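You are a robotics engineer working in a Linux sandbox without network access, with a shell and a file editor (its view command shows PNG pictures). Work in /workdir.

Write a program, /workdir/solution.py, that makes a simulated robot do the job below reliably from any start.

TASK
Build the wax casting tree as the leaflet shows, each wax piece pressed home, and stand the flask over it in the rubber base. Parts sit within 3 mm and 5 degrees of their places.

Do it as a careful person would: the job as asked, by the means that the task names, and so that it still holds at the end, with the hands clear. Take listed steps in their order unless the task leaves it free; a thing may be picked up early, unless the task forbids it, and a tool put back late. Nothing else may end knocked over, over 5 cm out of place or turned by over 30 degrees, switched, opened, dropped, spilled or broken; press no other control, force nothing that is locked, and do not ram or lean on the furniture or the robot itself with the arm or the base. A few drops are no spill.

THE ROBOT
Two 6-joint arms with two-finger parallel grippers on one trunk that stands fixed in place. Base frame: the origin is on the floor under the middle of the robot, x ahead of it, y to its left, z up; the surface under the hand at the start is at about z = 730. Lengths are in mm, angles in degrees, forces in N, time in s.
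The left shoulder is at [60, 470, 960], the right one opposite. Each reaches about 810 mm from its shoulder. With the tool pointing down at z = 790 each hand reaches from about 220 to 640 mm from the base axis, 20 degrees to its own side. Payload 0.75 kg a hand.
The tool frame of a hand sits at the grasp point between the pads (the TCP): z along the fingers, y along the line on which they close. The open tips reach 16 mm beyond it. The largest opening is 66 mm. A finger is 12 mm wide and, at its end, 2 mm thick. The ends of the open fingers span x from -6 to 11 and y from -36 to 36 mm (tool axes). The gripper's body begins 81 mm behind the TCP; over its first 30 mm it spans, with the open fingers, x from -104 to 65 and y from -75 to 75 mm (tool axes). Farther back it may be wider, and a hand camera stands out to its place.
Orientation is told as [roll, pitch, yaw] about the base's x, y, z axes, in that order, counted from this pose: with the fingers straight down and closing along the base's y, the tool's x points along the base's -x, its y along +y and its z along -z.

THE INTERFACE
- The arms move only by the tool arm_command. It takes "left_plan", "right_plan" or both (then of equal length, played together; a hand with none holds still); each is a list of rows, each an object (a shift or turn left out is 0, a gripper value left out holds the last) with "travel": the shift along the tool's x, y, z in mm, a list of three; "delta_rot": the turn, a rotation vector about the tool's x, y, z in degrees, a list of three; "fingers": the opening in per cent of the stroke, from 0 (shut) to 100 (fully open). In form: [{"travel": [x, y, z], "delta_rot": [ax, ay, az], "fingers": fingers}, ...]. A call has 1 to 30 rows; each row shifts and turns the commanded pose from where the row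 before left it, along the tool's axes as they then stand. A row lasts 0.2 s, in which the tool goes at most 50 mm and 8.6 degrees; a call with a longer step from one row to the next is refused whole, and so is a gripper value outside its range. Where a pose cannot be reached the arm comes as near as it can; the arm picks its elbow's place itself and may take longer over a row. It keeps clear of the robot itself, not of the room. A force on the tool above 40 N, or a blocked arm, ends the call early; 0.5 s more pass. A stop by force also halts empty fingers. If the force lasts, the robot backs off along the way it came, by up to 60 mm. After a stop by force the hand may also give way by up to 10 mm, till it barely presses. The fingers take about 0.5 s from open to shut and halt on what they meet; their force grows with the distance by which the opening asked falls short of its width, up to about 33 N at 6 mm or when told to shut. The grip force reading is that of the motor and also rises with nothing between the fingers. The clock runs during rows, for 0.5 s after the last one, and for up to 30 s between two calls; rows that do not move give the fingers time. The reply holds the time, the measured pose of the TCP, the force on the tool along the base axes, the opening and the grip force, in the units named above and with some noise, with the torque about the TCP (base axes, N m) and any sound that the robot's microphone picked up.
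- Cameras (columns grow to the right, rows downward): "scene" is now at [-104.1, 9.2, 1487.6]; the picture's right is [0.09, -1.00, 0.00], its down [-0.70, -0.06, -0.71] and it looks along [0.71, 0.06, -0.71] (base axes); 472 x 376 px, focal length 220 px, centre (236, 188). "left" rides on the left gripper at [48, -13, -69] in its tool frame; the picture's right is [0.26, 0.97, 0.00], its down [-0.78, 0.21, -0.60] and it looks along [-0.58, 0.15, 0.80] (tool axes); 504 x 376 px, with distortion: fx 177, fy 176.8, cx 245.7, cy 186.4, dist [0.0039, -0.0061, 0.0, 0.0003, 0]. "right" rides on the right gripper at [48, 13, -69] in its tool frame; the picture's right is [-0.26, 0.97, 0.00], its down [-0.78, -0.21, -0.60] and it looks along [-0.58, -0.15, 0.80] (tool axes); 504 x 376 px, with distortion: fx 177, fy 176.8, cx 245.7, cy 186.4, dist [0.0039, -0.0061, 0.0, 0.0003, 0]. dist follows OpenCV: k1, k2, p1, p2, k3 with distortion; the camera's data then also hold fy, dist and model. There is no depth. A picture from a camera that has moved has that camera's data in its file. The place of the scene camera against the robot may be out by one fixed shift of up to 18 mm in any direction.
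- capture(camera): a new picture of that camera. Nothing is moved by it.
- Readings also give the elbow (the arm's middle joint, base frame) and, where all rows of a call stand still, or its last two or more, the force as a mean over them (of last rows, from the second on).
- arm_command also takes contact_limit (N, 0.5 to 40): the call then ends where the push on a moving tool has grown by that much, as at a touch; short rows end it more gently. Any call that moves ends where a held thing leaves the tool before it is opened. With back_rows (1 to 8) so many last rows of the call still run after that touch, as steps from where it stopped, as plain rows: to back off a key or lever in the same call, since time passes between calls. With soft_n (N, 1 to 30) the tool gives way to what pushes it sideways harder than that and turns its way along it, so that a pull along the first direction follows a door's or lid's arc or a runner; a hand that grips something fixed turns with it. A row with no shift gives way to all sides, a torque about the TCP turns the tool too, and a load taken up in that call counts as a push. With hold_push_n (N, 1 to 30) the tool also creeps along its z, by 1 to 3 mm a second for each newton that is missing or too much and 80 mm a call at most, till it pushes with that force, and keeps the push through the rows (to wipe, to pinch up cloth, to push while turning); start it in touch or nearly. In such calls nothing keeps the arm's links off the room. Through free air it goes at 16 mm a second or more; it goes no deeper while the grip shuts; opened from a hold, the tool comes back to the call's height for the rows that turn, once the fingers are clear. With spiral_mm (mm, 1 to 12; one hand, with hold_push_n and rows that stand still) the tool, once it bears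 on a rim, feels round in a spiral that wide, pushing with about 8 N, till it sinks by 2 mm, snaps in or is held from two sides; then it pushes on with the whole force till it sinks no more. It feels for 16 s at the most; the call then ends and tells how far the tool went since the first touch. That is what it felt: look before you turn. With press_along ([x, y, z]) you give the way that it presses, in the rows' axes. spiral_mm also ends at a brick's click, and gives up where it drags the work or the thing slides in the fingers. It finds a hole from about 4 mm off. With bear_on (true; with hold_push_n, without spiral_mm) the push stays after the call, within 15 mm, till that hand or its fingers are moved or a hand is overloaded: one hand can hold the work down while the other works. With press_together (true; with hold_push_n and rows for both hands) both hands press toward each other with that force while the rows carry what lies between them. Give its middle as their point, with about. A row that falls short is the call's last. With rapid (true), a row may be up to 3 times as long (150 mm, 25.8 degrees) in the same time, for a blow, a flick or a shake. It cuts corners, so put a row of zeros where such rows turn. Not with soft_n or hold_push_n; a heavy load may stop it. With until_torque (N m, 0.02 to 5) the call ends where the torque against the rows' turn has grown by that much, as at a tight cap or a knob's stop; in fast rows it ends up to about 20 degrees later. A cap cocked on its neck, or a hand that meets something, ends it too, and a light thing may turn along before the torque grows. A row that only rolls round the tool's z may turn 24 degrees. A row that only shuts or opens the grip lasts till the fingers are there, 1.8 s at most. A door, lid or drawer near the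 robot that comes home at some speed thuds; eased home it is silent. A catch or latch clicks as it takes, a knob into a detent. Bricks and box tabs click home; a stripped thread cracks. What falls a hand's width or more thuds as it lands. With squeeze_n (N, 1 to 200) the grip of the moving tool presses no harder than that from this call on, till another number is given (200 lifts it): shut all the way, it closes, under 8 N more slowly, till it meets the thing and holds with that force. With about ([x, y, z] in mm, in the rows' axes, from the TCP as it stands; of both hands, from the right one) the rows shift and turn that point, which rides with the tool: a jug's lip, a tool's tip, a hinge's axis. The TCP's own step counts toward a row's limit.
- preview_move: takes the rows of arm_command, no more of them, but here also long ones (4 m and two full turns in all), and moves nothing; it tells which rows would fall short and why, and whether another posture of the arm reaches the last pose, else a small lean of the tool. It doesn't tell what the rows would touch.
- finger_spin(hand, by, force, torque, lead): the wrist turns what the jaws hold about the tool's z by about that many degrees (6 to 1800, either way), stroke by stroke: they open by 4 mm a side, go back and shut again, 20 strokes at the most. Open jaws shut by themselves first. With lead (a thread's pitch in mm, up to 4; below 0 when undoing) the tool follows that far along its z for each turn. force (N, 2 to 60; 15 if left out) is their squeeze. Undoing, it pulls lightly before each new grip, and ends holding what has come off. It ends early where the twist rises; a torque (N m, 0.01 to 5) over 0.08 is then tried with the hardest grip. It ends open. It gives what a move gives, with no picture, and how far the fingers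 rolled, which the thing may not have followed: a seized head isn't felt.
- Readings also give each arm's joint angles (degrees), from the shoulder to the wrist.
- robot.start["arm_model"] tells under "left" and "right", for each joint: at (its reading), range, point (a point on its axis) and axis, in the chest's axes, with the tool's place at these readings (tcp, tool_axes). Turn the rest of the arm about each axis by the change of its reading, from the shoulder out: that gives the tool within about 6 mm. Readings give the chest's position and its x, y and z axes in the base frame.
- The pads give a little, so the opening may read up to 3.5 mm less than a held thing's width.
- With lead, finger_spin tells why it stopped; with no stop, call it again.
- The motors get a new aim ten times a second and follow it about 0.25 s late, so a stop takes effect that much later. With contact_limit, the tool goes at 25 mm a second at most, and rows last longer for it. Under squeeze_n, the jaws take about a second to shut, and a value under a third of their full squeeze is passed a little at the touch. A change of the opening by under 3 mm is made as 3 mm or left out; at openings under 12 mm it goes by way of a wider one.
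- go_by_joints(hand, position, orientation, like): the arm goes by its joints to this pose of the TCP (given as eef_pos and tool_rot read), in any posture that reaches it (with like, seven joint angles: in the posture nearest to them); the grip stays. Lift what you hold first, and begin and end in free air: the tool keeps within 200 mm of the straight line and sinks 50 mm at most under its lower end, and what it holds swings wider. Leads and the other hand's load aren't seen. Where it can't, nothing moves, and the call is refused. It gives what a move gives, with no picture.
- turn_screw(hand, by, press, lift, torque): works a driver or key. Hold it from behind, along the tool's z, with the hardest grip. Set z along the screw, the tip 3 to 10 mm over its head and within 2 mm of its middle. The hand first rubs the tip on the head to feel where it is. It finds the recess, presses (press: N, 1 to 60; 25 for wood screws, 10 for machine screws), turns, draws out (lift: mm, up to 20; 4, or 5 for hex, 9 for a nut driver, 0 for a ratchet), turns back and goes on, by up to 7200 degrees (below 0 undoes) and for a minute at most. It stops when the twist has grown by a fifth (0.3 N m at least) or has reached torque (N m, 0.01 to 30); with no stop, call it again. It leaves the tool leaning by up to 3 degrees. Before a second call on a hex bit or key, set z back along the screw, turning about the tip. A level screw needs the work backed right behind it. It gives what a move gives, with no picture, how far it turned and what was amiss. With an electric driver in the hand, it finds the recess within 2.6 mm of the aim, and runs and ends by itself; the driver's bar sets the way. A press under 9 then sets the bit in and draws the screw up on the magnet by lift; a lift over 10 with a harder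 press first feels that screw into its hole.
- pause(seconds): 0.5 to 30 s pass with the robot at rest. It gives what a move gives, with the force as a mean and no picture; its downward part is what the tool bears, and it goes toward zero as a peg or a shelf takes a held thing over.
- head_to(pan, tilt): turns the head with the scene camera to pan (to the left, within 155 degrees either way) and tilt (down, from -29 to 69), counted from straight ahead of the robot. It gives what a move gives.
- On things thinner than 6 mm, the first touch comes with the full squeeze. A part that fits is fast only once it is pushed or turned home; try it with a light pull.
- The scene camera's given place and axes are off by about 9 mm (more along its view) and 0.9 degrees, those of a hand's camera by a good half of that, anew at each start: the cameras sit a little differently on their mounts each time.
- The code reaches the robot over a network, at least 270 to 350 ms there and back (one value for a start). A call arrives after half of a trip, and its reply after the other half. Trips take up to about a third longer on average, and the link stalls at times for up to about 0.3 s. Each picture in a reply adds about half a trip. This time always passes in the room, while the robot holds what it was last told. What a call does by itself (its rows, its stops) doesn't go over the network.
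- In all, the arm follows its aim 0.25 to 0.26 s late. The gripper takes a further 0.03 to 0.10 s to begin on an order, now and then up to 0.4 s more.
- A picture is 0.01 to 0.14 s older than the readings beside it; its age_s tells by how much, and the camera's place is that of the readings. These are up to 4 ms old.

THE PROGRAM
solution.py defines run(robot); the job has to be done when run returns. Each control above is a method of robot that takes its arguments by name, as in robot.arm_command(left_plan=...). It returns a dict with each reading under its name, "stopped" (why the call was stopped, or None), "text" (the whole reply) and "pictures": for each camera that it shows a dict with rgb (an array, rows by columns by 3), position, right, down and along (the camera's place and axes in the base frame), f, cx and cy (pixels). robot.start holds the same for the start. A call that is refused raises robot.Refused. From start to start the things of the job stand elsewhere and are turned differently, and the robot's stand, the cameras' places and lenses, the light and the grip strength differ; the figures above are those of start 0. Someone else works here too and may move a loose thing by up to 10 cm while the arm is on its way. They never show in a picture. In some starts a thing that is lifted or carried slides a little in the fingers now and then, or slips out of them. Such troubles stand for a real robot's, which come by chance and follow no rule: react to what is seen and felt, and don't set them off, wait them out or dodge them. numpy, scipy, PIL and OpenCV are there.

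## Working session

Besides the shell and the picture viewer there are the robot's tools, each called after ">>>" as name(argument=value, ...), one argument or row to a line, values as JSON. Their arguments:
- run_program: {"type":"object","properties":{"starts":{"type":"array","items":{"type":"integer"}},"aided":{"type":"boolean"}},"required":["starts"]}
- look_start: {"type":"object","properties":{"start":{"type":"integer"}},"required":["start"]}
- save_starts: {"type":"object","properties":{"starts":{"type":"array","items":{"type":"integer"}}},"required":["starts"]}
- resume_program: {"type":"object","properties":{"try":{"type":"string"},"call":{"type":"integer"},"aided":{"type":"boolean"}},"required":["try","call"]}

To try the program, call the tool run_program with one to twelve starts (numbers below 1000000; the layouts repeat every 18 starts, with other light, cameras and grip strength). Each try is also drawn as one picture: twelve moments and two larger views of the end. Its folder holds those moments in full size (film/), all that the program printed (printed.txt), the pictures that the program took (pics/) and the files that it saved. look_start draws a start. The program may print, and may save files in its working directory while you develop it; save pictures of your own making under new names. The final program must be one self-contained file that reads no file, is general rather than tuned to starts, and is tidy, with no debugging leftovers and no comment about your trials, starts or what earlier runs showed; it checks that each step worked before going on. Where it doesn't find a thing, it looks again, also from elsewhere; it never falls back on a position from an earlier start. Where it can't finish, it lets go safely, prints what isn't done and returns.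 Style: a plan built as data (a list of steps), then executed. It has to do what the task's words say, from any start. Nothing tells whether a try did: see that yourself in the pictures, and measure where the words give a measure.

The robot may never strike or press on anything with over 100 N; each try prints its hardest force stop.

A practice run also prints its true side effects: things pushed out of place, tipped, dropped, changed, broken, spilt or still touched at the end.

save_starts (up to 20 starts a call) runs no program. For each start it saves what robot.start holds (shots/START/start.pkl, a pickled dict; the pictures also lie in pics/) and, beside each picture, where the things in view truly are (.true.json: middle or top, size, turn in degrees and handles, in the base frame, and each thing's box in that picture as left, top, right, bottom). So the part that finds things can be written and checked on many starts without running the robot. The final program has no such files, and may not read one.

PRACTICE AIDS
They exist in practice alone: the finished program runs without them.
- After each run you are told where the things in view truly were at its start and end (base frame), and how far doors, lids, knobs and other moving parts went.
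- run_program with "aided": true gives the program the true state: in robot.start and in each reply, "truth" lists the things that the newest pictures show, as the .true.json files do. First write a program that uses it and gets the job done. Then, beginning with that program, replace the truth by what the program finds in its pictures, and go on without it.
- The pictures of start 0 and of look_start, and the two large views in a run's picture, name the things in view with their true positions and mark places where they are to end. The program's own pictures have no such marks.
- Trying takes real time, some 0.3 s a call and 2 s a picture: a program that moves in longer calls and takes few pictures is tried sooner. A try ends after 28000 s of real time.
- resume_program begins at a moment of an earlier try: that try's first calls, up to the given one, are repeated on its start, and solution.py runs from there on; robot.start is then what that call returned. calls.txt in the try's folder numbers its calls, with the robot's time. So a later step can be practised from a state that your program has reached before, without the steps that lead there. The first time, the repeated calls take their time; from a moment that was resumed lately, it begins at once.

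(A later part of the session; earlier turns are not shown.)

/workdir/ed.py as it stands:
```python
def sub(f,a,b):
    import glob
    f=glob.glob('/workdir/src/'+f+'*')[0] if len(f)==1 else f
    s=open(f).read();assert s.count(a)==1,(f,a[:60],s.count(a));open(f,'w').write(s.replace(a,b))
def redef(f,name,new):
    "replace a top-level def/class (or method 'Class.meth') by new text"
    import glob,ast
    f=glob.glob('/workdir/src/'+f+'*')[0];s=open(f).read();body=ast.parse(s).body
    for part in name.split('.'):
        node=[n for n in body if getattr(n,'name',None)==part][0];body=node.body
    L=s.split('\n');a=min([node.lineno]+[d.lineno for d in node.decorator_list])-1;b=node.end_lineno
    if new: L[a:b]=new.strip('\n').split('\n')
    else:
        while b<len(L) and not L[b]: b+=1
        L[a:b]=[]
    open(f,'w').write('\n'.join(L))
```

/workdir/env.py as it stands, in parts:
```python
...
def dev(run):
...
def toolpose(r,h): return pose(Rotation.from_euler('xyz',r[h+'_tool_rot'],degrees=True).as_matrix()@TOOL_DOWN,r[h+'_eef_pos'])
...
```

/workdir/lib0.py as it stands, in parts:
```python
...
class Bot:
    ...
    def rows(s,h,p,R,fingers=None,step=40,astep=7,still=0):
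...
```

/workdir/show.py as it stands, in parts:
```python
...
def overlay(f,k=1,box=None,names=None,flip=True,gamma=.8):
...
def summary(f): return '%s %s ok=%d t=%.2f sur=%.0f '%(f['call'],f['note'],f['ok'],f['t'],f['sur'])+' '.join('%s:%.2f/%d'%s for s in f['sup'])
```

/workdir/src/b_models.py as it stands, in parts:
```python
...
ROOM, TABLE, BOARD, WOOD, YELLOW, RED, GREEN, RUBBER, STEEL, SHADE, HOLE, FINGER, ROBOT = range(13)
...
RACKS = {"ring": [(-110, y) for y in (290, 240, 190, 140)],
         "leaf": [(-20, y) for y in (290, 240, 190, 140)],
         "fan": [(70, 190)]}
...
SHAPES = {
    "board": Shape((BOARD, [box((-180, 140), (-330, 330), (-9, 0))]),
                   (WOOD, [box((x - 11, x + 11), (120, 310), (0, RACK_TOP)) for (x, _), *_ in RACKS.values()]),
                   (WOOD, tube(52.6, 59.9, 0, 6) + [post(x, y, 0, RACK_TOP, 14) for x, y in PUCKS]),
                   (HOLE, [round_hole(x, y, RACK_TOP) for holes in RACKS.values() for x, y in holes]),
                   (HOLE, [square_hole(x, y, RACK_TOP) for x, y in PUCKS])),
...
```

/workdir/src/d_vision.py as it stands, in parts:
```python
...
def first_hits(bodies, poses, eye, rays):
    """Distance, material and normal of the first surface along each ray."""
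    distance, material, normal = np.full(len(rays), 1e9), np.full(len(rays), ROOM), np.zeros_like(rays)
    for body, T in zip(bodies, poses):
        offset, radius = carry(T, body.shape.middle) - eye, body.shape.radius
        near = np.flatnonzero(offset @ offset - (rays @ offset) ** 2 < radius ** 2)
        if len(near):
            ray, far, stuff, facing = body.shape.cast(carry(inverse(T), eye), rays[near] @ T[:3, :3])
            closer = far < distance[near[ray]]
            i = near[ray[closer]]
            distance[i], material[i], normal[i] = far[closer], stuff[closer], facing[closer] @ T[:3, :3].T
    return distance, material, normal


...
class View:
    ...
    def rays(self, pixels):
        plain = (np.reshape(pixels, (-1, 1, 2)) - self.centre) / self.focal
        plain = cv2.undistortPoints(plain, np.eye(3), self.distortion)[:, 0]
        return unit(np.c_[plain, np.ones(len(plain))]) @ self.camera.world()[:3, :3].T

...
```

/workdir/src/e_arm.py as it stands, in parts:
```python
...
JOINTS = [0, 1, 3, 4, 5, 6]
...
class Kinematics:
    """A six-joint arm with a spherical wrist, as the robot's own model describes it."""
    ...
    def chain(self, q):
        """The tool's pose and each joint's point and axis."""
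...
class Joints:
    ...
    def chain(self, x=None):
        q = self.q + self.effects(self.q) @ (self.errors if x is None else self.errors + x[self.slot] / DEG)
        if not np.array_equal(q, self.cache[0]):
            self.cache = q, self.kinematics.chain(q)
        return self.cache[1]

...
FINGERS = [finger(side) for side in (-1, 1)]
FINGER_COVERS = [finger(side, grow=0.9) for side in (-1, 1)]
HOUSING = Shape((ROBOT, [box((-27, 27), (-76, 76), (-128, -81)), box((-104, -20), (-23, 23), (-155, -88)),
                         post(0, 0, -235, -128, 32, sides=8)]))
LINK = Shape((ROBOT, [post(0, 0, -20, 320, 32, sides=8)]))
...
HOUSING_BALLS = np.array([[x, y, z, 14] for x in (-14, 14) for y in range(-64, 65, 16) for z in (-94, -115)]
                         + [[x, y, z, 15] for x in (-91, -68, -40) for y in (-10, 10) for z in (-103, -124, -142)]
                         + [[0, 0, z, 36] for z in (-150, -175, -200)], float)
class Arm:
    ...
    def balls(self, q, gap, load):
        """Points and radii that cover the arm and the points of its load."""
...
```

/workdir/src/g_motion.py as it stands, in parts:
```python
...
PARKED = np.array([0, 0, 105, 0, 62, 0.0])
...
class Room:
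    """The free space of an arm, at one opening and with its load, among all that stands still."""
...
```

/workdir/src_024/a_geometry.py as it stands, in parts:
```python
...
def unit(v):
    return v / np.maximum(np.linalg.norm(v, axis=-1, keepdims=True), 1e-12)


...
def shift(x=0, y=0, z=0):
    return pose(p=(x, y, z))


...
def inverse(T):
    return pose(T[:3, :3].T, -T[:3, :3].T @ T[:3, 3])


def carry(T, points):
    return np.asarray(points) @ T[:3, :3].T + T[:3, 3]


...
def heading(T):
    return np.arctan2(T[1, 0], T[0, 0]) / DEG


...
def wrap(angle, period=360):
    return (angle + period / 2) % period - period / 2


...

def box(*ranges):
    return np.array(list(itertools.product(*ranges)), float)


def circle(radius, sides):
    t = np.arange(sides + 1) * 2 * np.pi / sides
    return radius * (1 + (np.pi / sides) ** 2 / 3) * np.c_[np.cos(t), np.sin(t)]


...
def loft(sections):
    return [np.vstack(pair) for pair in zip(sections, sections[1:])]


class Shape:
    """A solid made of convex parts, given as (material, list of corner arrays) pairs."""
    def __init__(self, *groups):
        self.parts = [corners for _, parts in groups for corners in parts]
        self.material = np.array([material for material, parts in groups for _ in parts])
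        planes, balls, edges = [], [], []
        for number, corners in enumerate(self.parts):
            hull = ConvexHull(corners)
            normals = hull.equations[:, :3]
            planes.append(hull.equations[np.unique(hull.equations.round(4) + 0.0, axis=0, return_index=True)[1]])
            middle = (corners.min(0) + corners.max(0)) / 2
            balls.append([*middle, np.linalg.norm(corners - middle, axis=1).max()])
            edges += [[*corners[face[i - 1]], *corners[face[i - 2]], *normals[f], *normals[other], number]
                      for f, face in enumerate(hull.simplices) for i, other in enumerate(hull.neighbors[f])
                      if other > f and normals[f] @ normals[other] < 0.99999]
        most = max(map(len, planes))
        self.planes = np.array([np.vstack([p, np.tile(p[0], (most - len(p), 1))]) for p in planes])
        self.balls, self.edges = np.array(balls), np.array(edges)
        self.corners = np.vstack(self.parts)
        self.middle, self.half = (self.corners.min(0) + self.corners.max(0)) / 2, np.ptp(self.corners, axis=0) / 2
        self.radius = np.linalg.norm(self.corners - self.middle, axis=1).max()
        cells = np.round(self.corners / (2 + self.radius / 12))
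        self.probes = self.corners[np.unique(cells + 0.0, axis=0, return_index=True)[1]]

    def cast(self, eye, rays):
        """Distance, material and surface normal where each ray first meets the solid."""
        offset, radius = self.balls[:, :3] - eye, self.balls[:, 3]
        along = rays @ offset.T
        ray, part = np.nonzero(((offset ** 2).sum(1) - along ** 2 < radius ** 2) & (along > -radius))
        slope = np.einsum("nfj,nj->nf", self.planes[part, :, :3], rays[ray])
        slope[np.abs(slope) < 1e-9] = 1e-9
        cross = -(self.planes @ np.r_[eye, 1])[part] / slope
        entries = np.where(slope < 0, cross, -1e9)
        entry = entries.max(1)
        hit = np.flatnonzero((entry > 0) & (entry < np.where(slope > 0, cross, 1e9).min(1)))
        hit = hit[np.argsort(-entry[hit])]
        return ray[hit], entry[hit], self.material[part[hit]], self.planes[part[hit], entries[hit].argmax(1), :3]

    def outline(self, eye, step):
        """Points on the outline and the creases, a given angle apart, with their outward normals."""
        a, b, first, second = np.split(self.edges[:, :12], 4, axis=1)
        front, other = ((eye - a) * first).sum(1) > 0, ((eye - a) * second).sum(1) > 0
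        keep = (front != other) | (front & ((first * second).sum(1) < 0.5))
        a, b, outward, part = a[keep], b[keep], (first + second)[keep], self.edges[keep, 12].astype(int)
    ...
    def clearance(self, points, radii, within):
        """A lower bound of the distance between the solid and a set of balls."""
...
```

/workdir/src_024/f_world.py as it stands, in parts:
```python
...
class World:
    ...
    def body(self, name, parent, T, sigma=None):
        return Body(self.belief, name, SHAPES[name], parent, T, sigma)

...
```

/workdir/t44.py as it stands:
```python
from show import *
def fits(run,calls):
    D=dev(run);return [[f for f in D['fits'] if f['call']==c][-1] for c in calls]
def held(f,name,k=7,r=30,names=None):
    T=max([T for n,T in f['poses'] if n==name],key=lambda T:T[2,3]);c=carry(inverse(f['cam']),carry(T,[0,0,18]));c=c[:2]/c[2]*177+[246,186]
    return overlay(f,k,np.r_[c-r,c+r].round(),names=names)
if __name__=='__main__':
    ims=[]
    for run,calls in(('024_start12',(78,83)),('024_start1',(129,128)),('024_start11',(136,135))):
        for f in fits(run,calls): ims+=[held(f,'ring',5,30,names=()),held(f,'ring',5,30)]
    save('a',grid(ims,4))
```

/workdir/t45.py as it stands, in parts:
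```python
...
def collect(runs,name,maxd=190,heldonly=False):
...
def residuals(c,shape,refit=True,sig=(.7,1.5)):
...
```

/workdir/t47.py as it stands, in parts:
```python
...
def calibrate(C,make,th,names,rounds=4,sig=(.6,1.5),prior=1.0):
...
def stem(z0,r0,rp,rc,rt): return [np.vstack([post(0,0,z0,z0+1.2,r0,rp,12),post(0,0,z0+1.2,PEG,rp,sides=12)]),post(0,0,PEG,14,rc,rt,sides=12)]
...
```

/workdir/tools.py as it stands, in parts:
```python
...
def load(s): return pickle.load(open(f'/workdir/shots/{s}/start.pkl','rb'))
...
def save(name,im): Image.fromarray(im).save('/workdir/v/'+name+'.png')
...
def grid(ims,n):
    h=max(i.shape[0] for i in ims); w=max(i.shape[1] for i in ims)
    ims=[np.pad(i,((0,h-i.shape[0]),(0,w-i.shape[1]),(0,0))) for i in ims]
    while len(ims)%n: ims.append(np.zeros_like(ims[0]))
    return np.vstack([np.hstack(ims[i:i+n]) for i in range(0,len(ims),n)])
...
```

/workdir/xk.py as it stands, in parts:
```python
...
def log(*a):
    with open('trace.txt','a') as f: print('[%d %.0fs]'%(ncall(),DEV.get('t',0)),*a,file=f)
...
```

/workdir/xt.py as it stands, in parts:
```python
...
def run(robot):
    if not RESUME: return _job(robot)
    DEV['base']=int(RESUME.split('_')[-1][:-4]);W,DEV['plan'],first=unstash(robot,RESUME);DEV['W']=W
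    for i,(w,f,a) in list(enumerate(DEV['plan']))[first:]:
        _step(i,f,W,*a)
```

```bash
cd /workdir; export OMP_NUM_THREADS=1 OPENBLAS_NUM_THREADS=1; cat > t57.py <<'E'
from t44 import *
F=fits('025_start1',(360,367,372,378,381,382))
for f in F: print(summary(f))
save('a',grid([overlay(f,1.3) for f in F],3))
E
python3 t57.py; cat t45.py t50.py t51.py
```

```text
360 confirm ok=1 t=2.86 sur=14 board:0.67/176 base:0.65/42 ring:0.77/74 ring:0.87/25 ring:0.57/73 leaf:0.65/87 leaf:0.51/66 leaf:0.53/59 leaf:0.84/91 fan:0.59/75 flask:0.60/138 green:0.80/129 red:0.80/98
367 study ok=1 t=3.57 sur=5 board:0.67/176 base:0.76/41 ring:0.80/69 ring:0.81/25 ring:0.56/78 leaf:0.76/89 leaf:0.74/73 leaf:0.54/56 leaf:0.88/89 fan:0.55/74 flask:0.52/132 green:0.81/125 red:0.77/95
372 study ok=0 t=1.94 sur=17 board:0.67/310 base:0.60/84 ring:0.76/140 ring:0.95/20 ring:0.61/154 ring:0.90/66 green:0.80/16 red:0.85/180
378 study ok=1 t=4.91 sur=19 board:0.63/311 base:0.65/84 ring:0.85/128 ring:0.85/19 ring:0.86/140 ring:0.90/63 flask:0.44/23 green:0.66/10 red:0.79/172
381 study ok=1 t=6.85 sur=9 board:0.62/314 base:0.64/74 flask:0.71/172
382 study ok=1 t=4.67 sur=4 board:0.71/187 base:0.72/48 leaf:0.43/35 leaf:0.56/22 leaf:0.56/11 fan:0.35/68 flask:0.64/242 green:0.39/9
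from show import *
from scipy.optimize import least_squares
import env
def collect(runs,name,maxd=190,heldonly=False):
    out=[]
    for run in runs:
        D=dev(run);seen=set()
        for f in D['fits'][::-1]:
            if f['call'] in seen or f['call']<1 or not f['ok'] or f['rgb'].shape[1]<480: continue
            seen.add(f['call']);pic=list(D['log'][f['call']][2]['pictures'].values())[0]
            for k,(n,T) in enumerate(f['poses']):
                if n!=name: continue
                d=np.linalg.norm(carry(T,SHAPES[name].middle)-f['cam'][:3,3])
                if d<maxd: out.append(dict(run=run,f=f,pic=pic,k=k,T=T,d=d))
    return out
def scene_of(c,shape):
    B=Belief();sc=[]
    nf=0
    for k,(n,T) in enumerate(c['f']['poses']):
        if n=='finger': s=FINGER_COVERS[nf%2];nf+=1
        else: s={'housing':HOUSING,'link':LINK}.get(n) or SHAPES[n]
        sc.append(Body(B,n,shape if k==c['k'] else s,None,T))
    return B,sc
def residuals(c,shape,refit=True,sig=(.7,1.5)):
    B,sc=scene_of(c,shape);b=sc[c['k']];v=c.get('v') or View(c['pic'],None);c['v']=v;v.camera=Frame(B,None,c['f']['cam']);b.T=c.get('T2',c['T'])
    M=shift(*shape.middle)
    for it in range(3 if refit else 1):
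        o=v.outlines([b],sc)
        if not o: return None
        o=o[0];P,m,S=v.linearize(o,inverse(v.camera.world())@b.world());e,w=v.edges(P,m,o.contrast,2.5);J=np.einsum('ni,nij->nj',m,S)
        if refit and it<2:
            A=adjoint(M)*spread(*sig);Jw=J@A;ww=w/(1+(e/1.)**2)**2/.6**2
            x=np.linalg.solve(Jw.T@(Jw*ww[:,None])+np.eye(6),Jw.T@(ww*e));b.T=b.T@twist(A@x)
    c['T2']=b.T
    pxmm=np.einsum('nj,nj->n',J[:,:3],o.normals);eye=unit(carry(inverse(b.T),v.camera.position)-shape.middle)
    return dict(p=o.points,n=o.normals,e=e/pxmm,epx=e,w=w,eye=eye,con=o.contrast)
def report(C,shape,regions,**k):
    R=[r for r in (residuals(c,shape,**k) for c in C) if r is not None and (r['w']*(abs(r['epx'])<1)).mean()>.45]
    A={k:np.concatenate([r[k] for r in R]) for k in('p','n','e','w')};A['eye']=np.concatenate([np.tile(r['eye'],(len(r['e']),1)) for r in R]);ok=A['w']>.4
    print(len(R),'views');out=[]
    for nm,f in regions.items():
        m=ok&f(*A['p'].T,*A['n'].T,A['eye'].T)
        if m.sum()>3: out.append('%s %.2f±%.2f(%d)'%(nm,np.median(A['e'][m]),1.48*np.median(abs(A['e'][m]-np.median(A['e'][m]))),m.sum()))
    print('; '.join(out));return A
RUNS=['024_start12','024_start7','024_start11','024_start1']
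def rr(y,z): return np.hypot(y,z-25)
RING={'tip-low':lambda x,y,z,a,b,c,e:(z<2)&(c<-.6)&(abs(e[2])<.35),'tip-high':lambda x,y,z,a,b,c,e:(z<2)&(c<-.5)&(e[2]>.35),'tipside':lambda x,y,z,a,b,c,e:(z<2)&(abs(c)<.3),'peg':lambda x,y,z,a,b,c,e:(z>2)&(z<8.5)&(abs(c)<.3),
'coneunder':lambda x,y,z,a,b,c,e:(abs(z-9)<.1)&(c<-.4),'conerim':lambda x,y,z,a,b,c,e:(z>8.9)&(z<10)&(c>-.3),'cone10':lambda x,y,z,a,b,c,e:(z>10)&(z<12),'cone12':lambda x,y,z,a,b,c,e:(z>12)&(z<13.9)}
for nm,lo,hi in(('bot',14,18),('low',18,23),('mid',23,28),('up',28,33),('top',33,37)):
    RING['out-'+nm]=lambda x,y,z,a,b,c,e,lo=lo,hi=hi:(z>lo)&(z<hi)&(abs(a)<.5)&((b*y+c*(z-25))>0)&(abs(e[0])>.6)
    RING['in-'+nm]=lambda x,y,z,a,b,c,e,lo=lo,hi=hi:(z>lo)&(z<hi)&(abs(a)<.5)&((b*y+c*(z-25))<0)&(abs(e[0])>.6)
    RING['wid-'+nm]=lambda x,y,z,a,b,c,e,lo=lo,hi=hi:(z>lo)&(z<hi)&(abs(a)>.9)
if __name__=='__main__':
    C=collect(RUNS,'ring',170);C=[c for c in C if c['T'][2,3]>c['f']['poses'][0][1][2,3]+46 and c['f']['note']=='study']
    face=[c for c in C if abs(unit(carry(inverse(c['T']),c['f']['cam'][:3,3]))[0])>.5]
    print('face');report(face,SHAPES['ring'],RING)
    print('edge');report([c for c in C if not any(c is x for x in face)],SHAPES['ring'],RING)
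from t47 import *
def blade2(ws,zs):
    def make(th,k,top,*w):
        return Shape((YELLOW,stem(0.08,1.8,1.96,3.54,1.95)+loft([np.c_[circle(1,12)[1:]*[th+k*(x-7),x],np.full(12,z)] for z,x in zip(list(zs)+[top],list(w)+[ws[-1]])])))
    return make
R=['025_start12','025_start1','024_start7','024_start11']
name=sys.argv[1]
prof={'leaf':[(13, 1.1), (16, 2.9), (20, 6.1), (25, 7.8), (30, 7.5), (35, 5.6), (39, 3.2), (43.4, 0.4)],'fan':[(13, 1.5), (18, 2.3), (24, 4.5), (30, 8), (35, 10.9), (38, 9), (40.5, 2.2)]}[name]
C=[]
for c in collect(R,name,175 if name=='leaf' else 200):
    Bd=c['f']['poses'][0][1];p=carry(inverse(Bd),c['T'][:3,3])
    for x,y in RACKS[name]:
        if np.linalg.norm(p-(x,y,5))<1.5: c['T']=Bd@shift(x,y,5);C.append(c)
zs,ws=zip(*prof);mk=blade2(ws,zs[:-1]);th=[1.9,.05,zs[-1],*ws[:-1]];sh=mk(*th)
C.sort(key=lambda c:c['d']);C=[c for c in C[:300] if (r:=residuals(c,sh,sig=(.6,.1))) is not None and len(r['e'])>45 and (r['w']*(abs(r['epx'])<1)).mean()>.5][:60]
print(name,len(C),np.array([c['d'] for c in C[::5]]).round())
th=calibrate(C,mk,th,'th k top '+' '.join('w%d'%z for z in zs[:-1]),sig=(.6,.1),rounds=3)
for nm,sh in(('old',SHAPES[name]),('new',mk(*th))):
    out=[]
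    for c in C:
        c.pop('T2',None);residuals(c,sh,sig=(.6,5));e=unit(carry(inverse(c['T']),c['f']['cam'][:3,3])-[0,0,25])
        out.append((np.degrees(np.arctan2(e[0],e[1])),heading(inverse(c['T'])@c['T2'])))
    out=np.array(out);out[:,0]=wrap(out[:,0],180);print(nm,' '.join('%.0f:%.1f'%tuple(o) for o in out[np.argsort(out[:,0])][::2]))
from t45 import *
def refit(run,call,name,sig=spread(1,.5),k=2,which=None):
    D=dev(run);f=[f for f in D['fits'] if f['call']==call][-1];pic=list(D['log'][call][2]['pictures'].values())[0]
    idx=[i for i,(n,T) in enumerate(f['poses']) if n==name][which or 0]
    c=dict(f=f,k=idx);B,sc=scene_of(c,SHAPES[name]);b=Body(B,name,SHAPES[name],None,f['poses'][idx][1],sig);sc[idx]=b
    v=View(pic,Frame(B,None,f['cam']));v.fit([b],sc,np.random.default_rng(0));pts=[]
    for o in v.outlines([b],sc):
        P,m,_=v.linearize(o,inverse(v.camera.world())@o.body.world());e,w=v.edges(P,m,o.contrast,1.5);ok=o.contrast.any(1);pts.append((name,P[ok],(w*(np.abs(e)<1))[ok]))
    print(run,call,'sup %.2f/%d'%(b.support,b.samples),untwist(inverse(f['poses'][idx][1])@b.T)*[1,1,1,57,57,57])
    return dict(f,pts=pts)
if __name__=='__main__':
    for r in('024_start26','024_start32'):
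        print([(f['call'],f['note'],f['ok']) for f in dev(r)['fits'] if f['note']=='confirm'][:8])
    save('a',grid([overlay(refit(r,c,'flask'),1.5) for r,c in(('024_start26',33),('024_start26',39))],2))
```

View /workdir/v/a.png

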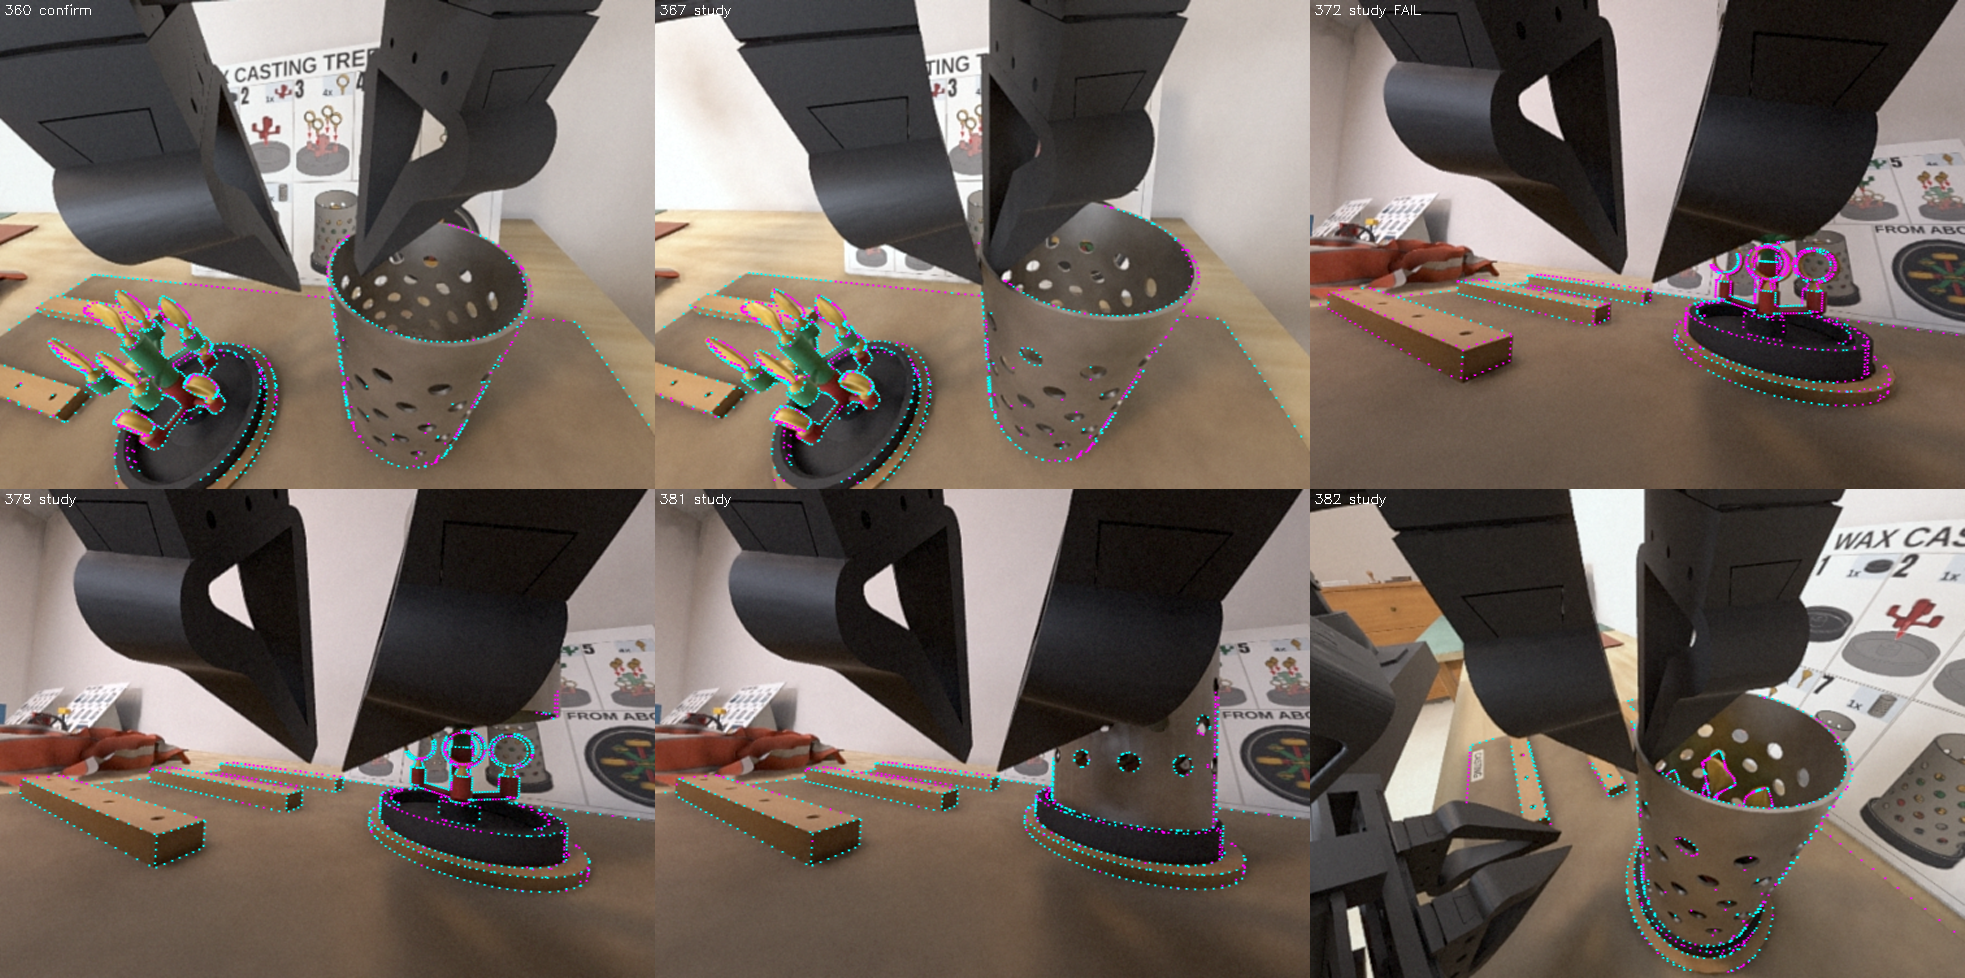

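```bash
cd /workdir; export OMP_NUM_THREADS=1 OPENBLAS_NUM_THREADS=1; cp -r src src_025; cat > t58.py <<'E'
from t47 import *
def blade2(ws,zs,pw):
    c=circle(1,12)[1:];c=np.sign(c)*np.abs(c)**pw
    def make(th,k,top,*w):
        return Shape((YELLOW,stem(0.08,1.8,1.96,3.54,1.95)+loft([np.c_[c*[th+k*(x-7),x],np.full(12,z)] for z,x in zip(list(zs)+[top],list(w)+[ws[-1]])])))
    return make
R=['025_start12','025_start1','024_start7','024_start11']
name=sys.argv[1]
prof={'leaf':[(13,1),(16,3.27),(20,6.46),(25,8.08),(30,7.79),(35,6.12),(39,3.68),(43.35,0.4)],'fan':[(13,1.46),(18,2.5),(24,4.52),(30,7.61),(35,10.54),(38,9.57),(40.66,2.2)]}[name]
C=[]
for c in collect(R,name,175 if name=='leaf' else 200):
    Bd=c['f']['poses'][0][1];p=carry(inverse(Bd),c['T'][:3,3])
    for x,y in RACKS[name]:
        if np.linalg.norm(p-(x,y,5))<1.5: c['T']=Bd@shift(x,y,5);C.append(c)
zs,ws=zip(*prof)
C.sort(key=lambda c:c['d']);sh=blade2(ws,zs[:-1],1)(2,.05,zs[-1],*ws[:-1]);C=[c for c in C[:300] if (r:=residuals(c,sh,sig=(.6,.1))) is not None and len(r['e'])>45 and (r['w']*(abs(r['epx'])<1)).mean()>.5][:50]
for pw in (1,.7,.45):
    mk=blade2(ws,zs[:-1],pw);th=[2,.05,zs[-1],*ws[:-1]]
    for c in C: c.pop('T2',None)
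    th=calibrate(C,mk,th,'th k top '+' '.join('w%d'%z for z in zs[:-1]),sig=(.6,.1),rounds=2);sh=mk(*th);out=[]
    for c in C:
        c.pop('T2',None);residuals(c,sh,sig=(.6,5));e=unit(carry(inverse(c['T']),c['f']['cam'][:3,3])-[0,0,25])
        out.append((np.degrees(np.arctan2(e[0],e[1])),heading(inverse(c['T'])@c['T2'])))
    out=np.array(out);out[:,0]=wrap(out[:,0],180);print(pw,'rms %.2f'%out[:,1].std(),' '.join('%.0f:%.1f'%tuple(o) for o in out[np.argsort(out[:,0])][::3]))
E
(python3 t58.py leaf > o1.txt 2>&1 &) ; python3 t58.py fan; sleep 20; cat o1.txt
```

```text
35 views rms 0.353 swell 0.04 th=2.04(0.02) k=0.01(0.01) top=40.89(0.04) w13=1.50(0.05) w18=2.50(0.03) w24=4.47(0.03) w30=7.49(0.03) w35=10.48(0.03) w38=9.83(0.05)
1 rms 1.74 -70:3.4 -69:-0.7 -66:-1.0 -51:-0.8 -50:-1.7 -48:0.0 -38:-1.9 -31:-1.2 -12:3.0 -8:1.1 22:1.2 69:-0.0
35 views rms 0.368 swell 0.01 th=1.93(0.02) k=0.00(0.01) top=40.95(0.04) w13=1.42(0.05) w18=2.40(0.03) w24=4.40(0.03) w30=7.45(0.03) w35=10.58(0.03) w38=9.81(0.04)
0.7 rms 1.84 -70:0.3 -69:-2.8 -66:-0.8 -51:-0.4 -50:-0.6 -48:0.7 -38:0.5 -31:0.7 -12:4.6 -8:2.3 22:-0.2 69:-1.5
35 views rms 0.406 swell 0.00 th=1.82(0.02) k=0.01(0.01) top=40.96(0.05) w13=1.39(0.05) w18=2.34(0.03) w24=4.35(0.03) w30=7.40(0.03) w35=10.48(0.03) w38=9.85(0.05)
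0.45 rms 2.63 -70:-2.5 -69:-3.8 -66:0.5 -51:2.6 -50:1.7 -48:3.2 -38:2.6 -31:2.4 -12:5.6 -8:2.7 22:-2.7 69:-3.4
50 views rms 0.373 swell 0.02 th=2.10(0.01) k=0.10(0.01) top=43.38(0.03) w13=0.64(0.06) w16=3.29(0.03) w20=6.60(0.02) w25=8.21(0.02) w30=7.91(0.02) w35=6.24(0.02) w39=3.91(0.03)
1 rms 2.54 -70:-0.1 -64:-4.6 -63:-3.0 -62:-2.7 -48:-0.6 -40:1.0 -15:-3.6 -14:1.2 -13:0.1 -12:-3.2 -12:1.7 -11:0.9 -11:4.4 -10:1.3 46:1.7 69:5.1 70:-1.9
50 views rms 0.366 swell 0.00 th=1.99(0.01) k=0.08(0.01) top=43.50(0.04) w13=0.89(0.05) w16=3.17(0.03) w20=6.55(0.03) w25=8.22(0.02) w30=7.94(0.02) w35=6.24(0.02) w39=3.89(0.03)
0.7 rms 2.45 -70:1.4 -64:-4.5 -63:-1.6 -62:-1.8 -48:0.1 -40:2.0 -15:-1.4 -14:2.8 -13:2.3 -12:-1.7 -12:2.8 -11:1.7 -11:3.2 -10:2.5 46:-1.3 69:5.3 70:-1.0
50 views rms 0.376 swell 0.01 th=1.86(0.02) k=0.07(0.01) top=43.60(0.04) w13=0.87(0.05) w16=3.20(0.03) w20=6.46(0.03) w25=8.12(0.03) w30=7.92(0.03) w35=6.21(0.03) w39=3.88(0.03)
0.45 rms 2.62 -70:1.7 -64:-1.1 -63:1.3 -62:0.8 -48:3.5 -40:4.2 -15:-0.0 -14:3.8 -13:3.0 -12:-0.6 -12:2.6 -11:1.1 -11:5.5 -10:2.5 46:-4.5 69:6.3 70:-0.7
```

```bash
cd /workdir; export OMP_NUM_THREADS=1 OPENBLAS_NUM_THREADS=1; cat > t59.py <<'E'
from env import *
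D=dev('025_start1');S=D['log'][0][2]
for i in (369,370,371,372):
    n,k,r=D['log'][i];print(i,n,list(k),r.get('left_eef_pos'),r.get('left_tool_rot'),r.get('left_joint angles'),r.get('left_elbow'),len(k.get('left_plan',[])))
r=D['log'][370][2];T=toolpose(r,'left');K=Kinematics(S['arm_model']['left'],np.array(S['chest position']));q=np.array(r['left_joint angles'])[JOINTS];T2,P,A=K.chain(q)
print(P);B=carry(T,HOUSING_BALLS[:,:3]);cl=[SHAPES['platform'].clearance(b[None],HOUSING_BALLS[i:i+1,3],200) for i,b in enumerate(B)];j=np.argsort(cl)[:5];print(np.c_[HOUSING_BALLS[j],B[j],np.array(cl)[j]])
E
python3 t59.py; grep -h "robot's body" runs/*/printed.txt | cut -c1-220 | head; grep -l "robot's body" runs/*/printed.txt
```

```text
369 arm_command ['left_plan'] [121.9, -48.9, 995.4] [8.2, -37.1, -17.3] [96.7, 33.5, 0.0, 61.1, -37.8, 88.1, 84.4] [35.1, 256.1, 1177.0] 30
370 arm_command ['left_plan'] [-15.8, -63.5, 961.7] [3.3, -45.5, -17.2] [113.2, 43.2, 0.0, 53.8, -44.7, 92.6, 99.2] [-37.9, 240.9, 1138.0] 30
371 arm_command ['left_plan'] [327.6, -33.0, 818.4] [24.5, -56.8, -6.5] [79.3, 66.2, 0.0, 45.0, -58.2, 88.8, 98.7] [115.1, 176.9, 1025.9] 23
372 capture ['camera'] None None None None 0
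[[  60.1   470.1   912.  ]
 [  60.1   470.1   960.1 ]
 [ -37.87  241.39 1138.05]
 [-116.06   58.92 1113.66]
 [-155.18  -32.32 1101.43]
 [ -82.01  -48.62 1028.19]]
[[  14.    -64.    -94.     14.   -107.1  -107.79 1014.91  165.91]
 [  14.    -48.    -94.     14.   -103.    -92.33 1015.55  166.55]
 [  14.    -32.    -94.     14.    -98.91  -76.88 1016.2   167.2 ]
 [  14.    -16.    -94.     14.    -94.81  -61.43 1016.85  167.85]
 [  14.      0.    -94.     14.    -90.71  -45.97 1017.49  168.49]]
  ! call 370 None ["left hand out of reach, approached as far as the arm can: row 7 (row 7: the arm would meet the robot's body; short by 12.0 mm and 1.0 degrees)"]
runs/025_start1/printed.txt
```

```bash
cd /workdir; export OMP_NUM_THREADS=1 OPENBLAS_NUM_THREADS=1; cat > xs.py <<'E'
from env import *
import env,types
def unst(path,robot=None):
    g=env.__dict__;d={'class:'+k:v for k,v in g.items() if isinstance(v,(type,types.FunctionType))}
    d.update({'shape:'+k:v for k,v in SHAPES.items()});d.update({'f%d'%i:v for i,v in enumerate(FINGERS+FINGER_COVERS+[HOUSING,LINK])});d['PARKED']=PARKED;d['robot']=robot
    class U(pickle.Unpickler):
        def persistent_load(s,k): return d.get(k)
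    return U(open('/workdir/runs/'+path,'rb')).load()
E
cat > t60.py <<'E'
from xs import *
W,plan,step=unst('025_start1/st_415.pkl');a=W.left;print(a.q,W.right.q,a.gap)
R=Room(W,a,a.gap);bodies=[b for b in W.things+W.fixtures]+W.right.parts
def who(q):
    p,r=a.balls(q,a.gap,np.zeros((0,3)));c=[(round(s.clearance(carry(T,p),r+m,40),1),b.name) for (s,T,m),b in zip(R.solids,bodies)];return sorted(c)[:3]
for k in range(14): q=a.q+[0,-3*k,0,0,0,0];print(q,who(q))
print(who(PARKED))
E
python3 t60.py
```

```text
[ 79.3   67.    44.38 -57.94  89.17  98.74] [ 50.86  25.11  82.53   2.53  59.95 -26.21] 13.4
[ 79.3   67.    44.38 -57.94  89.17  98.74] [(np.float64(9.5), 'platform'), (np.float64(17.2), 'housing'), (np.float64(20.2), 'finger')]
[ 79.3   64.    44.38 -57.94  89.17  98.74] [(np.float64(-3.3), 'housing'), (np.float64(11.4), 'finger'), (np.float64(25.3), 'platform')]
[ 79.3   61.    44.38 -57.94  89.17  98.74] [(np.float64(-14.9), 'housing'), (np.float64(6.8), 'finger'), (np.float64(27.7), 'platform')]
[ 79.3   58.    44.38 -57.94  89.17  98.74] [(np.float64(-28.3), 'housing'), (np.float64(14.5), 'finger'), (np.float64(31.5), 'flask')]
[ 79.3   55.    44.38 -57.94  89.17  98.74] [(np.float64(-17.0), 'housing'), (np.float64(9.6), 'finger'), (np.float64(30.0), 'flask')]
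[ 79.3   52.    44.38 -57.94  89.17  98.74] [(np.float64(-15.5), 'housing'), (np.float64(1.5), 'finger'), (np.float64(34.0), 'link')]
[ 79.3   49.    44.38 -57.94  89.17  98.74] [(np.float64(-28.0), 'housing'), (np.float64(-4.7), 'finger'), (np.float64(27.9), 'link')]
[ 79.3   46.    44.38 -57.94  89.17  98.74] [(np.float64(-29.1), 'housing'), (np.float64(-4.6), 'finger'), (np.float64(20.5), 'link')]
[ 79.3   43.    44.38 -57.94  89.17  98.74] [(np.float64(-19.2), 'housing'), (np.float64(11.1), 'finger'), (np.float64(13.6), 'link')]
[ 79.3   40.    44.38 -57.94  89.17  98.74] [(np.float64(-0.0), 'housing'), (np.float64(21.2), 'link'), (np.float64(37.6), 'finger')]
[ 79.3   37.    44.38 -57.94  89.17  98.74] [(np.float64(7.3), 'housing'), (np.float64(21.0), 'link'), (40, 'base')]
[ 79.3   34.    44.38 -57.94  89.17  98.74] [(np.float64(17.6), 'housing'), (np.float64(27.3), 'link'), (40, 'base')]
[ 79.3   31.    44.38 -57.94  89.17  98.74] [(np.float64(37.9), 'housing'), (40, 'base'), (40, 'board')]
[ 79.3   28.    44.38 -57.94  89.17  98.74] [(40, 'base'), (40, 'board'), (40, 'fan')]
[(40, 'base'), (40, 'board'), (40, 'fan')]
```

```bash
cd /workdir; export OMP_NUM_THREADS=1 OPENBLAS_NUM_THREADS=1; cat > replay.py <<'E'
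from env import *
import cProfile,pstats
class Done(BaseException): pass
class Replay:
    class Refused(Exception): pass
    def __init__(s,run,upto): s.log=dev(run)['log'];s.start=s.log[0][2];s.i=0;s.upto=upto
    def __getattr__(s,n):
        def f(**k):
            s.i+=1
            if s.i>=min(s.upto,len(s.log)) or s.log[s.i][0]!=n: print('stop at',s.i,n);raise Done
            return s.log[s.i][2]
        return f
if __name__=='__main__':
    r=Replay(sys.argv[1],int(sys.argv[2]));p=cProfile.Profile();p.enable()
    try: run(r)
    except Done: pass
    p.disable();pstats.Stats(p).sort_stats('cumtime').print_stats(28)
E
python3 replay.py 025_start1 265 2>&1 | cut -c1-150 | grep -v '^$'
```

```text
Done: find the board.
Done: find the tiers and the flask.
Done: press the red tier into the base.
Done: bring the cups within reach.
Done: press the rings into the red cups.
Done: press the green tier into the red one.
stop at 265 capture
         14476491 function calls (14138487 primitive calls) in 197.318 seconds
   Ordered by: cumulative time
   List reduced from 512 to 28 due to restriction <28>
   ncalls  tottime  percall  cumtime  percall filename:lineno(function)
        1    0.000    0.000  197.356  197.356 <string>:1826(run)
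       90    0.340    0.004  171.952    1.911 <string>:554(fit)
       83    0.005    0.000  169.245    2.039 <string>:988(fit)
        4    0.000    0.000  164.004   41.001 <string>:1773(fill)
      271    0.444    0.002  158.607    0.585 <string>:455(outlines)
      425    4.220    0.010  155.669    0.366 <string>:386(first_hits)
     6026   85.692    0.014  150.903    0.025 <string>:158(cast)
       24    0.001    0.000   98.164    4.090 <string>:1625(study)
        8    0.009    0.001   95.440   11.930 <string>:1696(insert)
       32    0.000    0.000   53.391    1.668 <string>:1574(confirm)
        8    0.001    0.000   51.839    6.480 <string>:1610(pick)
        8    0.001    0.000   39.362    4.920 <string>:1583(reach_for)
   352745   34.232    0.000   34.232    0.000 {method 'reduce' of 'numpy.ufunc' objects}
    33942   29.637    0.001   29.637    0.001 {built-in method numpy._core._multiarray_umath.c_einsum}
        1    0.000    0.000   26.958   26.958 <string>:1359(find_loose_things)
        4    0.001    0.000   23.566    5.891 <string>:1282(inspect)
       10    0.001    0.000   20.027    2.003 <string>:1260(behold)
        8    0.002    0.000   16.556    2.070 <string>:1726(release)
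    82608    0.071    0.000   16.413    0.000 {method 'max' of 'numpy.ndarray' objects}
    27756    0.037    0.000   14.776    0.001 {method 'min' of 'numpy.ndarray' objects}
       18    0.066    0.004    9.258    0.514 <string>:1106(watch)
     9520    0.223    0.000    9.143    0.001 <string>:1020(at)
     4786    0.494    0.000    8.612    0.002 <string>:592(evidence)
        1    0.000    0.000    8.111    8.111 <string>:1319(find)
    43/39    0.003    0.000    7.434    0.191 <string>:1063(travel)
```

```bash
cd /workdir; export OMP_NUM_THREADS=1 OPENBLAS_NUM_THREADS=1; cat > e7.py <<'E'
from ed import *
redef('a','Shape.cast','''
    def cast(self, eye, rays):
        """Distance, material and surface normal where each ray first meets the solid."""
        offset = self.balls[:, :3] - eye
        tangent = (offset ** 2).sum(1) - self.balls[:, 3] ** 2
        near = offset @ rays.T > np.where(tangent > 0, np.sqrt(np.abs(tangent)), -np.inf)[:, None]
        nearness, material, normal = np.full(len(rays), 1e-9), np.full(len(rays), ROOM), np.zeros_like(rays)
        for part in np.flatnonzero(near.any(1)):
            ray, normals = np.flatnonzero(near[part]), self.faces[part][:, :3]
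            height = normals @ eye + self.faces[part][:, 3] + 1e-9
            crossing = (normals / -height[:, None]) @ rays[ray].T
            entries = crossing[height > 0]
            entry = entries.min(0) if len(entries) else 0
            hit = entry > np.maximum(crossing[height < 0].max(0), nearness[ray])
            if hit.any():
                nearness[ray[hit]], material[ray[hit]] = entry[hit], self.material[part]
                normal[ray[hit]] = normals[height > 0][entries[:, hit].argmin(0)]
        return 1 / nearness, material, normal
''')
sub('a','planes, balls, edges = [], [], []','self.faces, balls, edges = [], [], []')
sub('a','            planes.append(hull.equations[np.unique(hull.equations.round(4) + 0.0, axis=0, return_index=True)[1]])','            self.faces.append(distinct(hull.equations, 1e-4))')
sub('a','most = max(map(len, planes))','most = max(map(len, self.faces))')
sub('a','(most - len(p), 1))]) for p in planes])','(most - len(p), 1))]) for p in self.faces])')
sub('a','''        cells = np.round(self.corners / (2 + self.radius / 12))
        self.probes = self.corners[np.unique(cells + 0.0, axis=0, return_index=True)[1]]''','''        self.probes = distinct(self.corners, 2 + self.radius / 12)''')
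sub('a','''def box(*ranges):''','''def distinct(rows, cell):
    """One of the rows for each cell of a grid."""
    return rows[np.unique(np.round(rows / cell) + 0.0, axis=0, return_index=True)[1]]


def box(*ranges):''')
sub('d','''            ray, far, stuff, facing = body.shape.cast(carry(inverse(T), eye), rays[near] @ T[:3, :3])
            closer = far < distance[near[ray]]
            i = near[ray[closer]]
''','''            far, stuff, facing = body.shape.cast(carry(inverse(T), eye), rays[near] @ T[:3, :3])
            closer = far < distance[near]
            i = near[closer]
''')
E
python3 e7.py; python3 replay.py 025_start1 265 2>&1 | cut -c1-150 | grep -v '^$'
```

```text
Done: find the board.
Done: find the tiers and the flask.
Done: press the red tier into the base.
Done: bring the cups within reach.
Done: press the rings into the red cups.
Done: press the green tier into the red one.
stop at 265 capture
         16249570 function calls (15911566 primitive calls) in 62.793 seconds
   Ordered by: cumulative time
   List reduced from 512 to 28 due to restriction <28>
   ncalls  tottime  percall  cumtime  percall filename:lineno(function)
        1    0.000    0.000   62.835   62.835 <string>:1834(run)
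        4    0.000    0.000   42.465   10.616 <string>:1781(fill)
       90    0.335    0.004   35.754    0.397 <string>:562(fit)
       83    0.005    0.000   34.495    0.416 <string>:996(fit)
        8    0.001    0.000   24.021    3.003 <string>:1704(insert)
      271    0.420    0.002   22.460    0.083 <string>:463(outlines)
      425    2.503    0.006   19.093    0.045 <string>:394(first_hits)
       24    0.001    0.000   17.601    0.733 <string>:1633(study)
     6026   12.847    0.002   16.172    0.003 <string>:162(cast)
        8    0.001    0.000   15.090    1.886 <string>:1618(pick)
        1    0.000    0.000   14.201   14.201 <string>:1367(find_loose_things)
       32    0.000    0.000   12.714    0.397 <string>:1582(confirm)
        8    0.001    0.000   12.061    1.508 <string>:1591(reach_for)
        4    0.001    0.000   11.174    2.793 <string>:1290(inspect)
     9520    0.233    0.000    9.471    0.001 <string>:1028(at)
       18    0.072    0.004    9.089    0.505 <string>:1114(watch)
     4786    0.477    0.000    8.461    0.002 <string>:600(evidence)
    43/39    0.003    0.000    7.849    0.201 <string>:1071(travel)
       10    0.001    0.000    7.156    0.716 <string>:1268(behold)
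       47    0.013    0.000    6.847    0.146 <string>:1037(route)
      614    0.025    0.000    6.737    0.011 <string>:1041(free)
     1215    0.005    0.000    6.690    0.006 {built-in method builtins.all}
        8    0.001    0.000    6.510    0.814 <string>:1647(post_observer)
        1    0.089    0.089    5.852    5.852 <string>:1343(find_board)
   601242    5.706    0.000    5.706    0.000 {method 'reduce' of 'numpy.ufunc' objects}
        3    0.087    0.029    5.125    1.708 <string>:1217(match_silhouettes)
       27    3.452    0.128    4.844    0.179 <string>:1231(cover)
     9531    0.333    0.000    4.695    0.000 <string>:834(balls)
```

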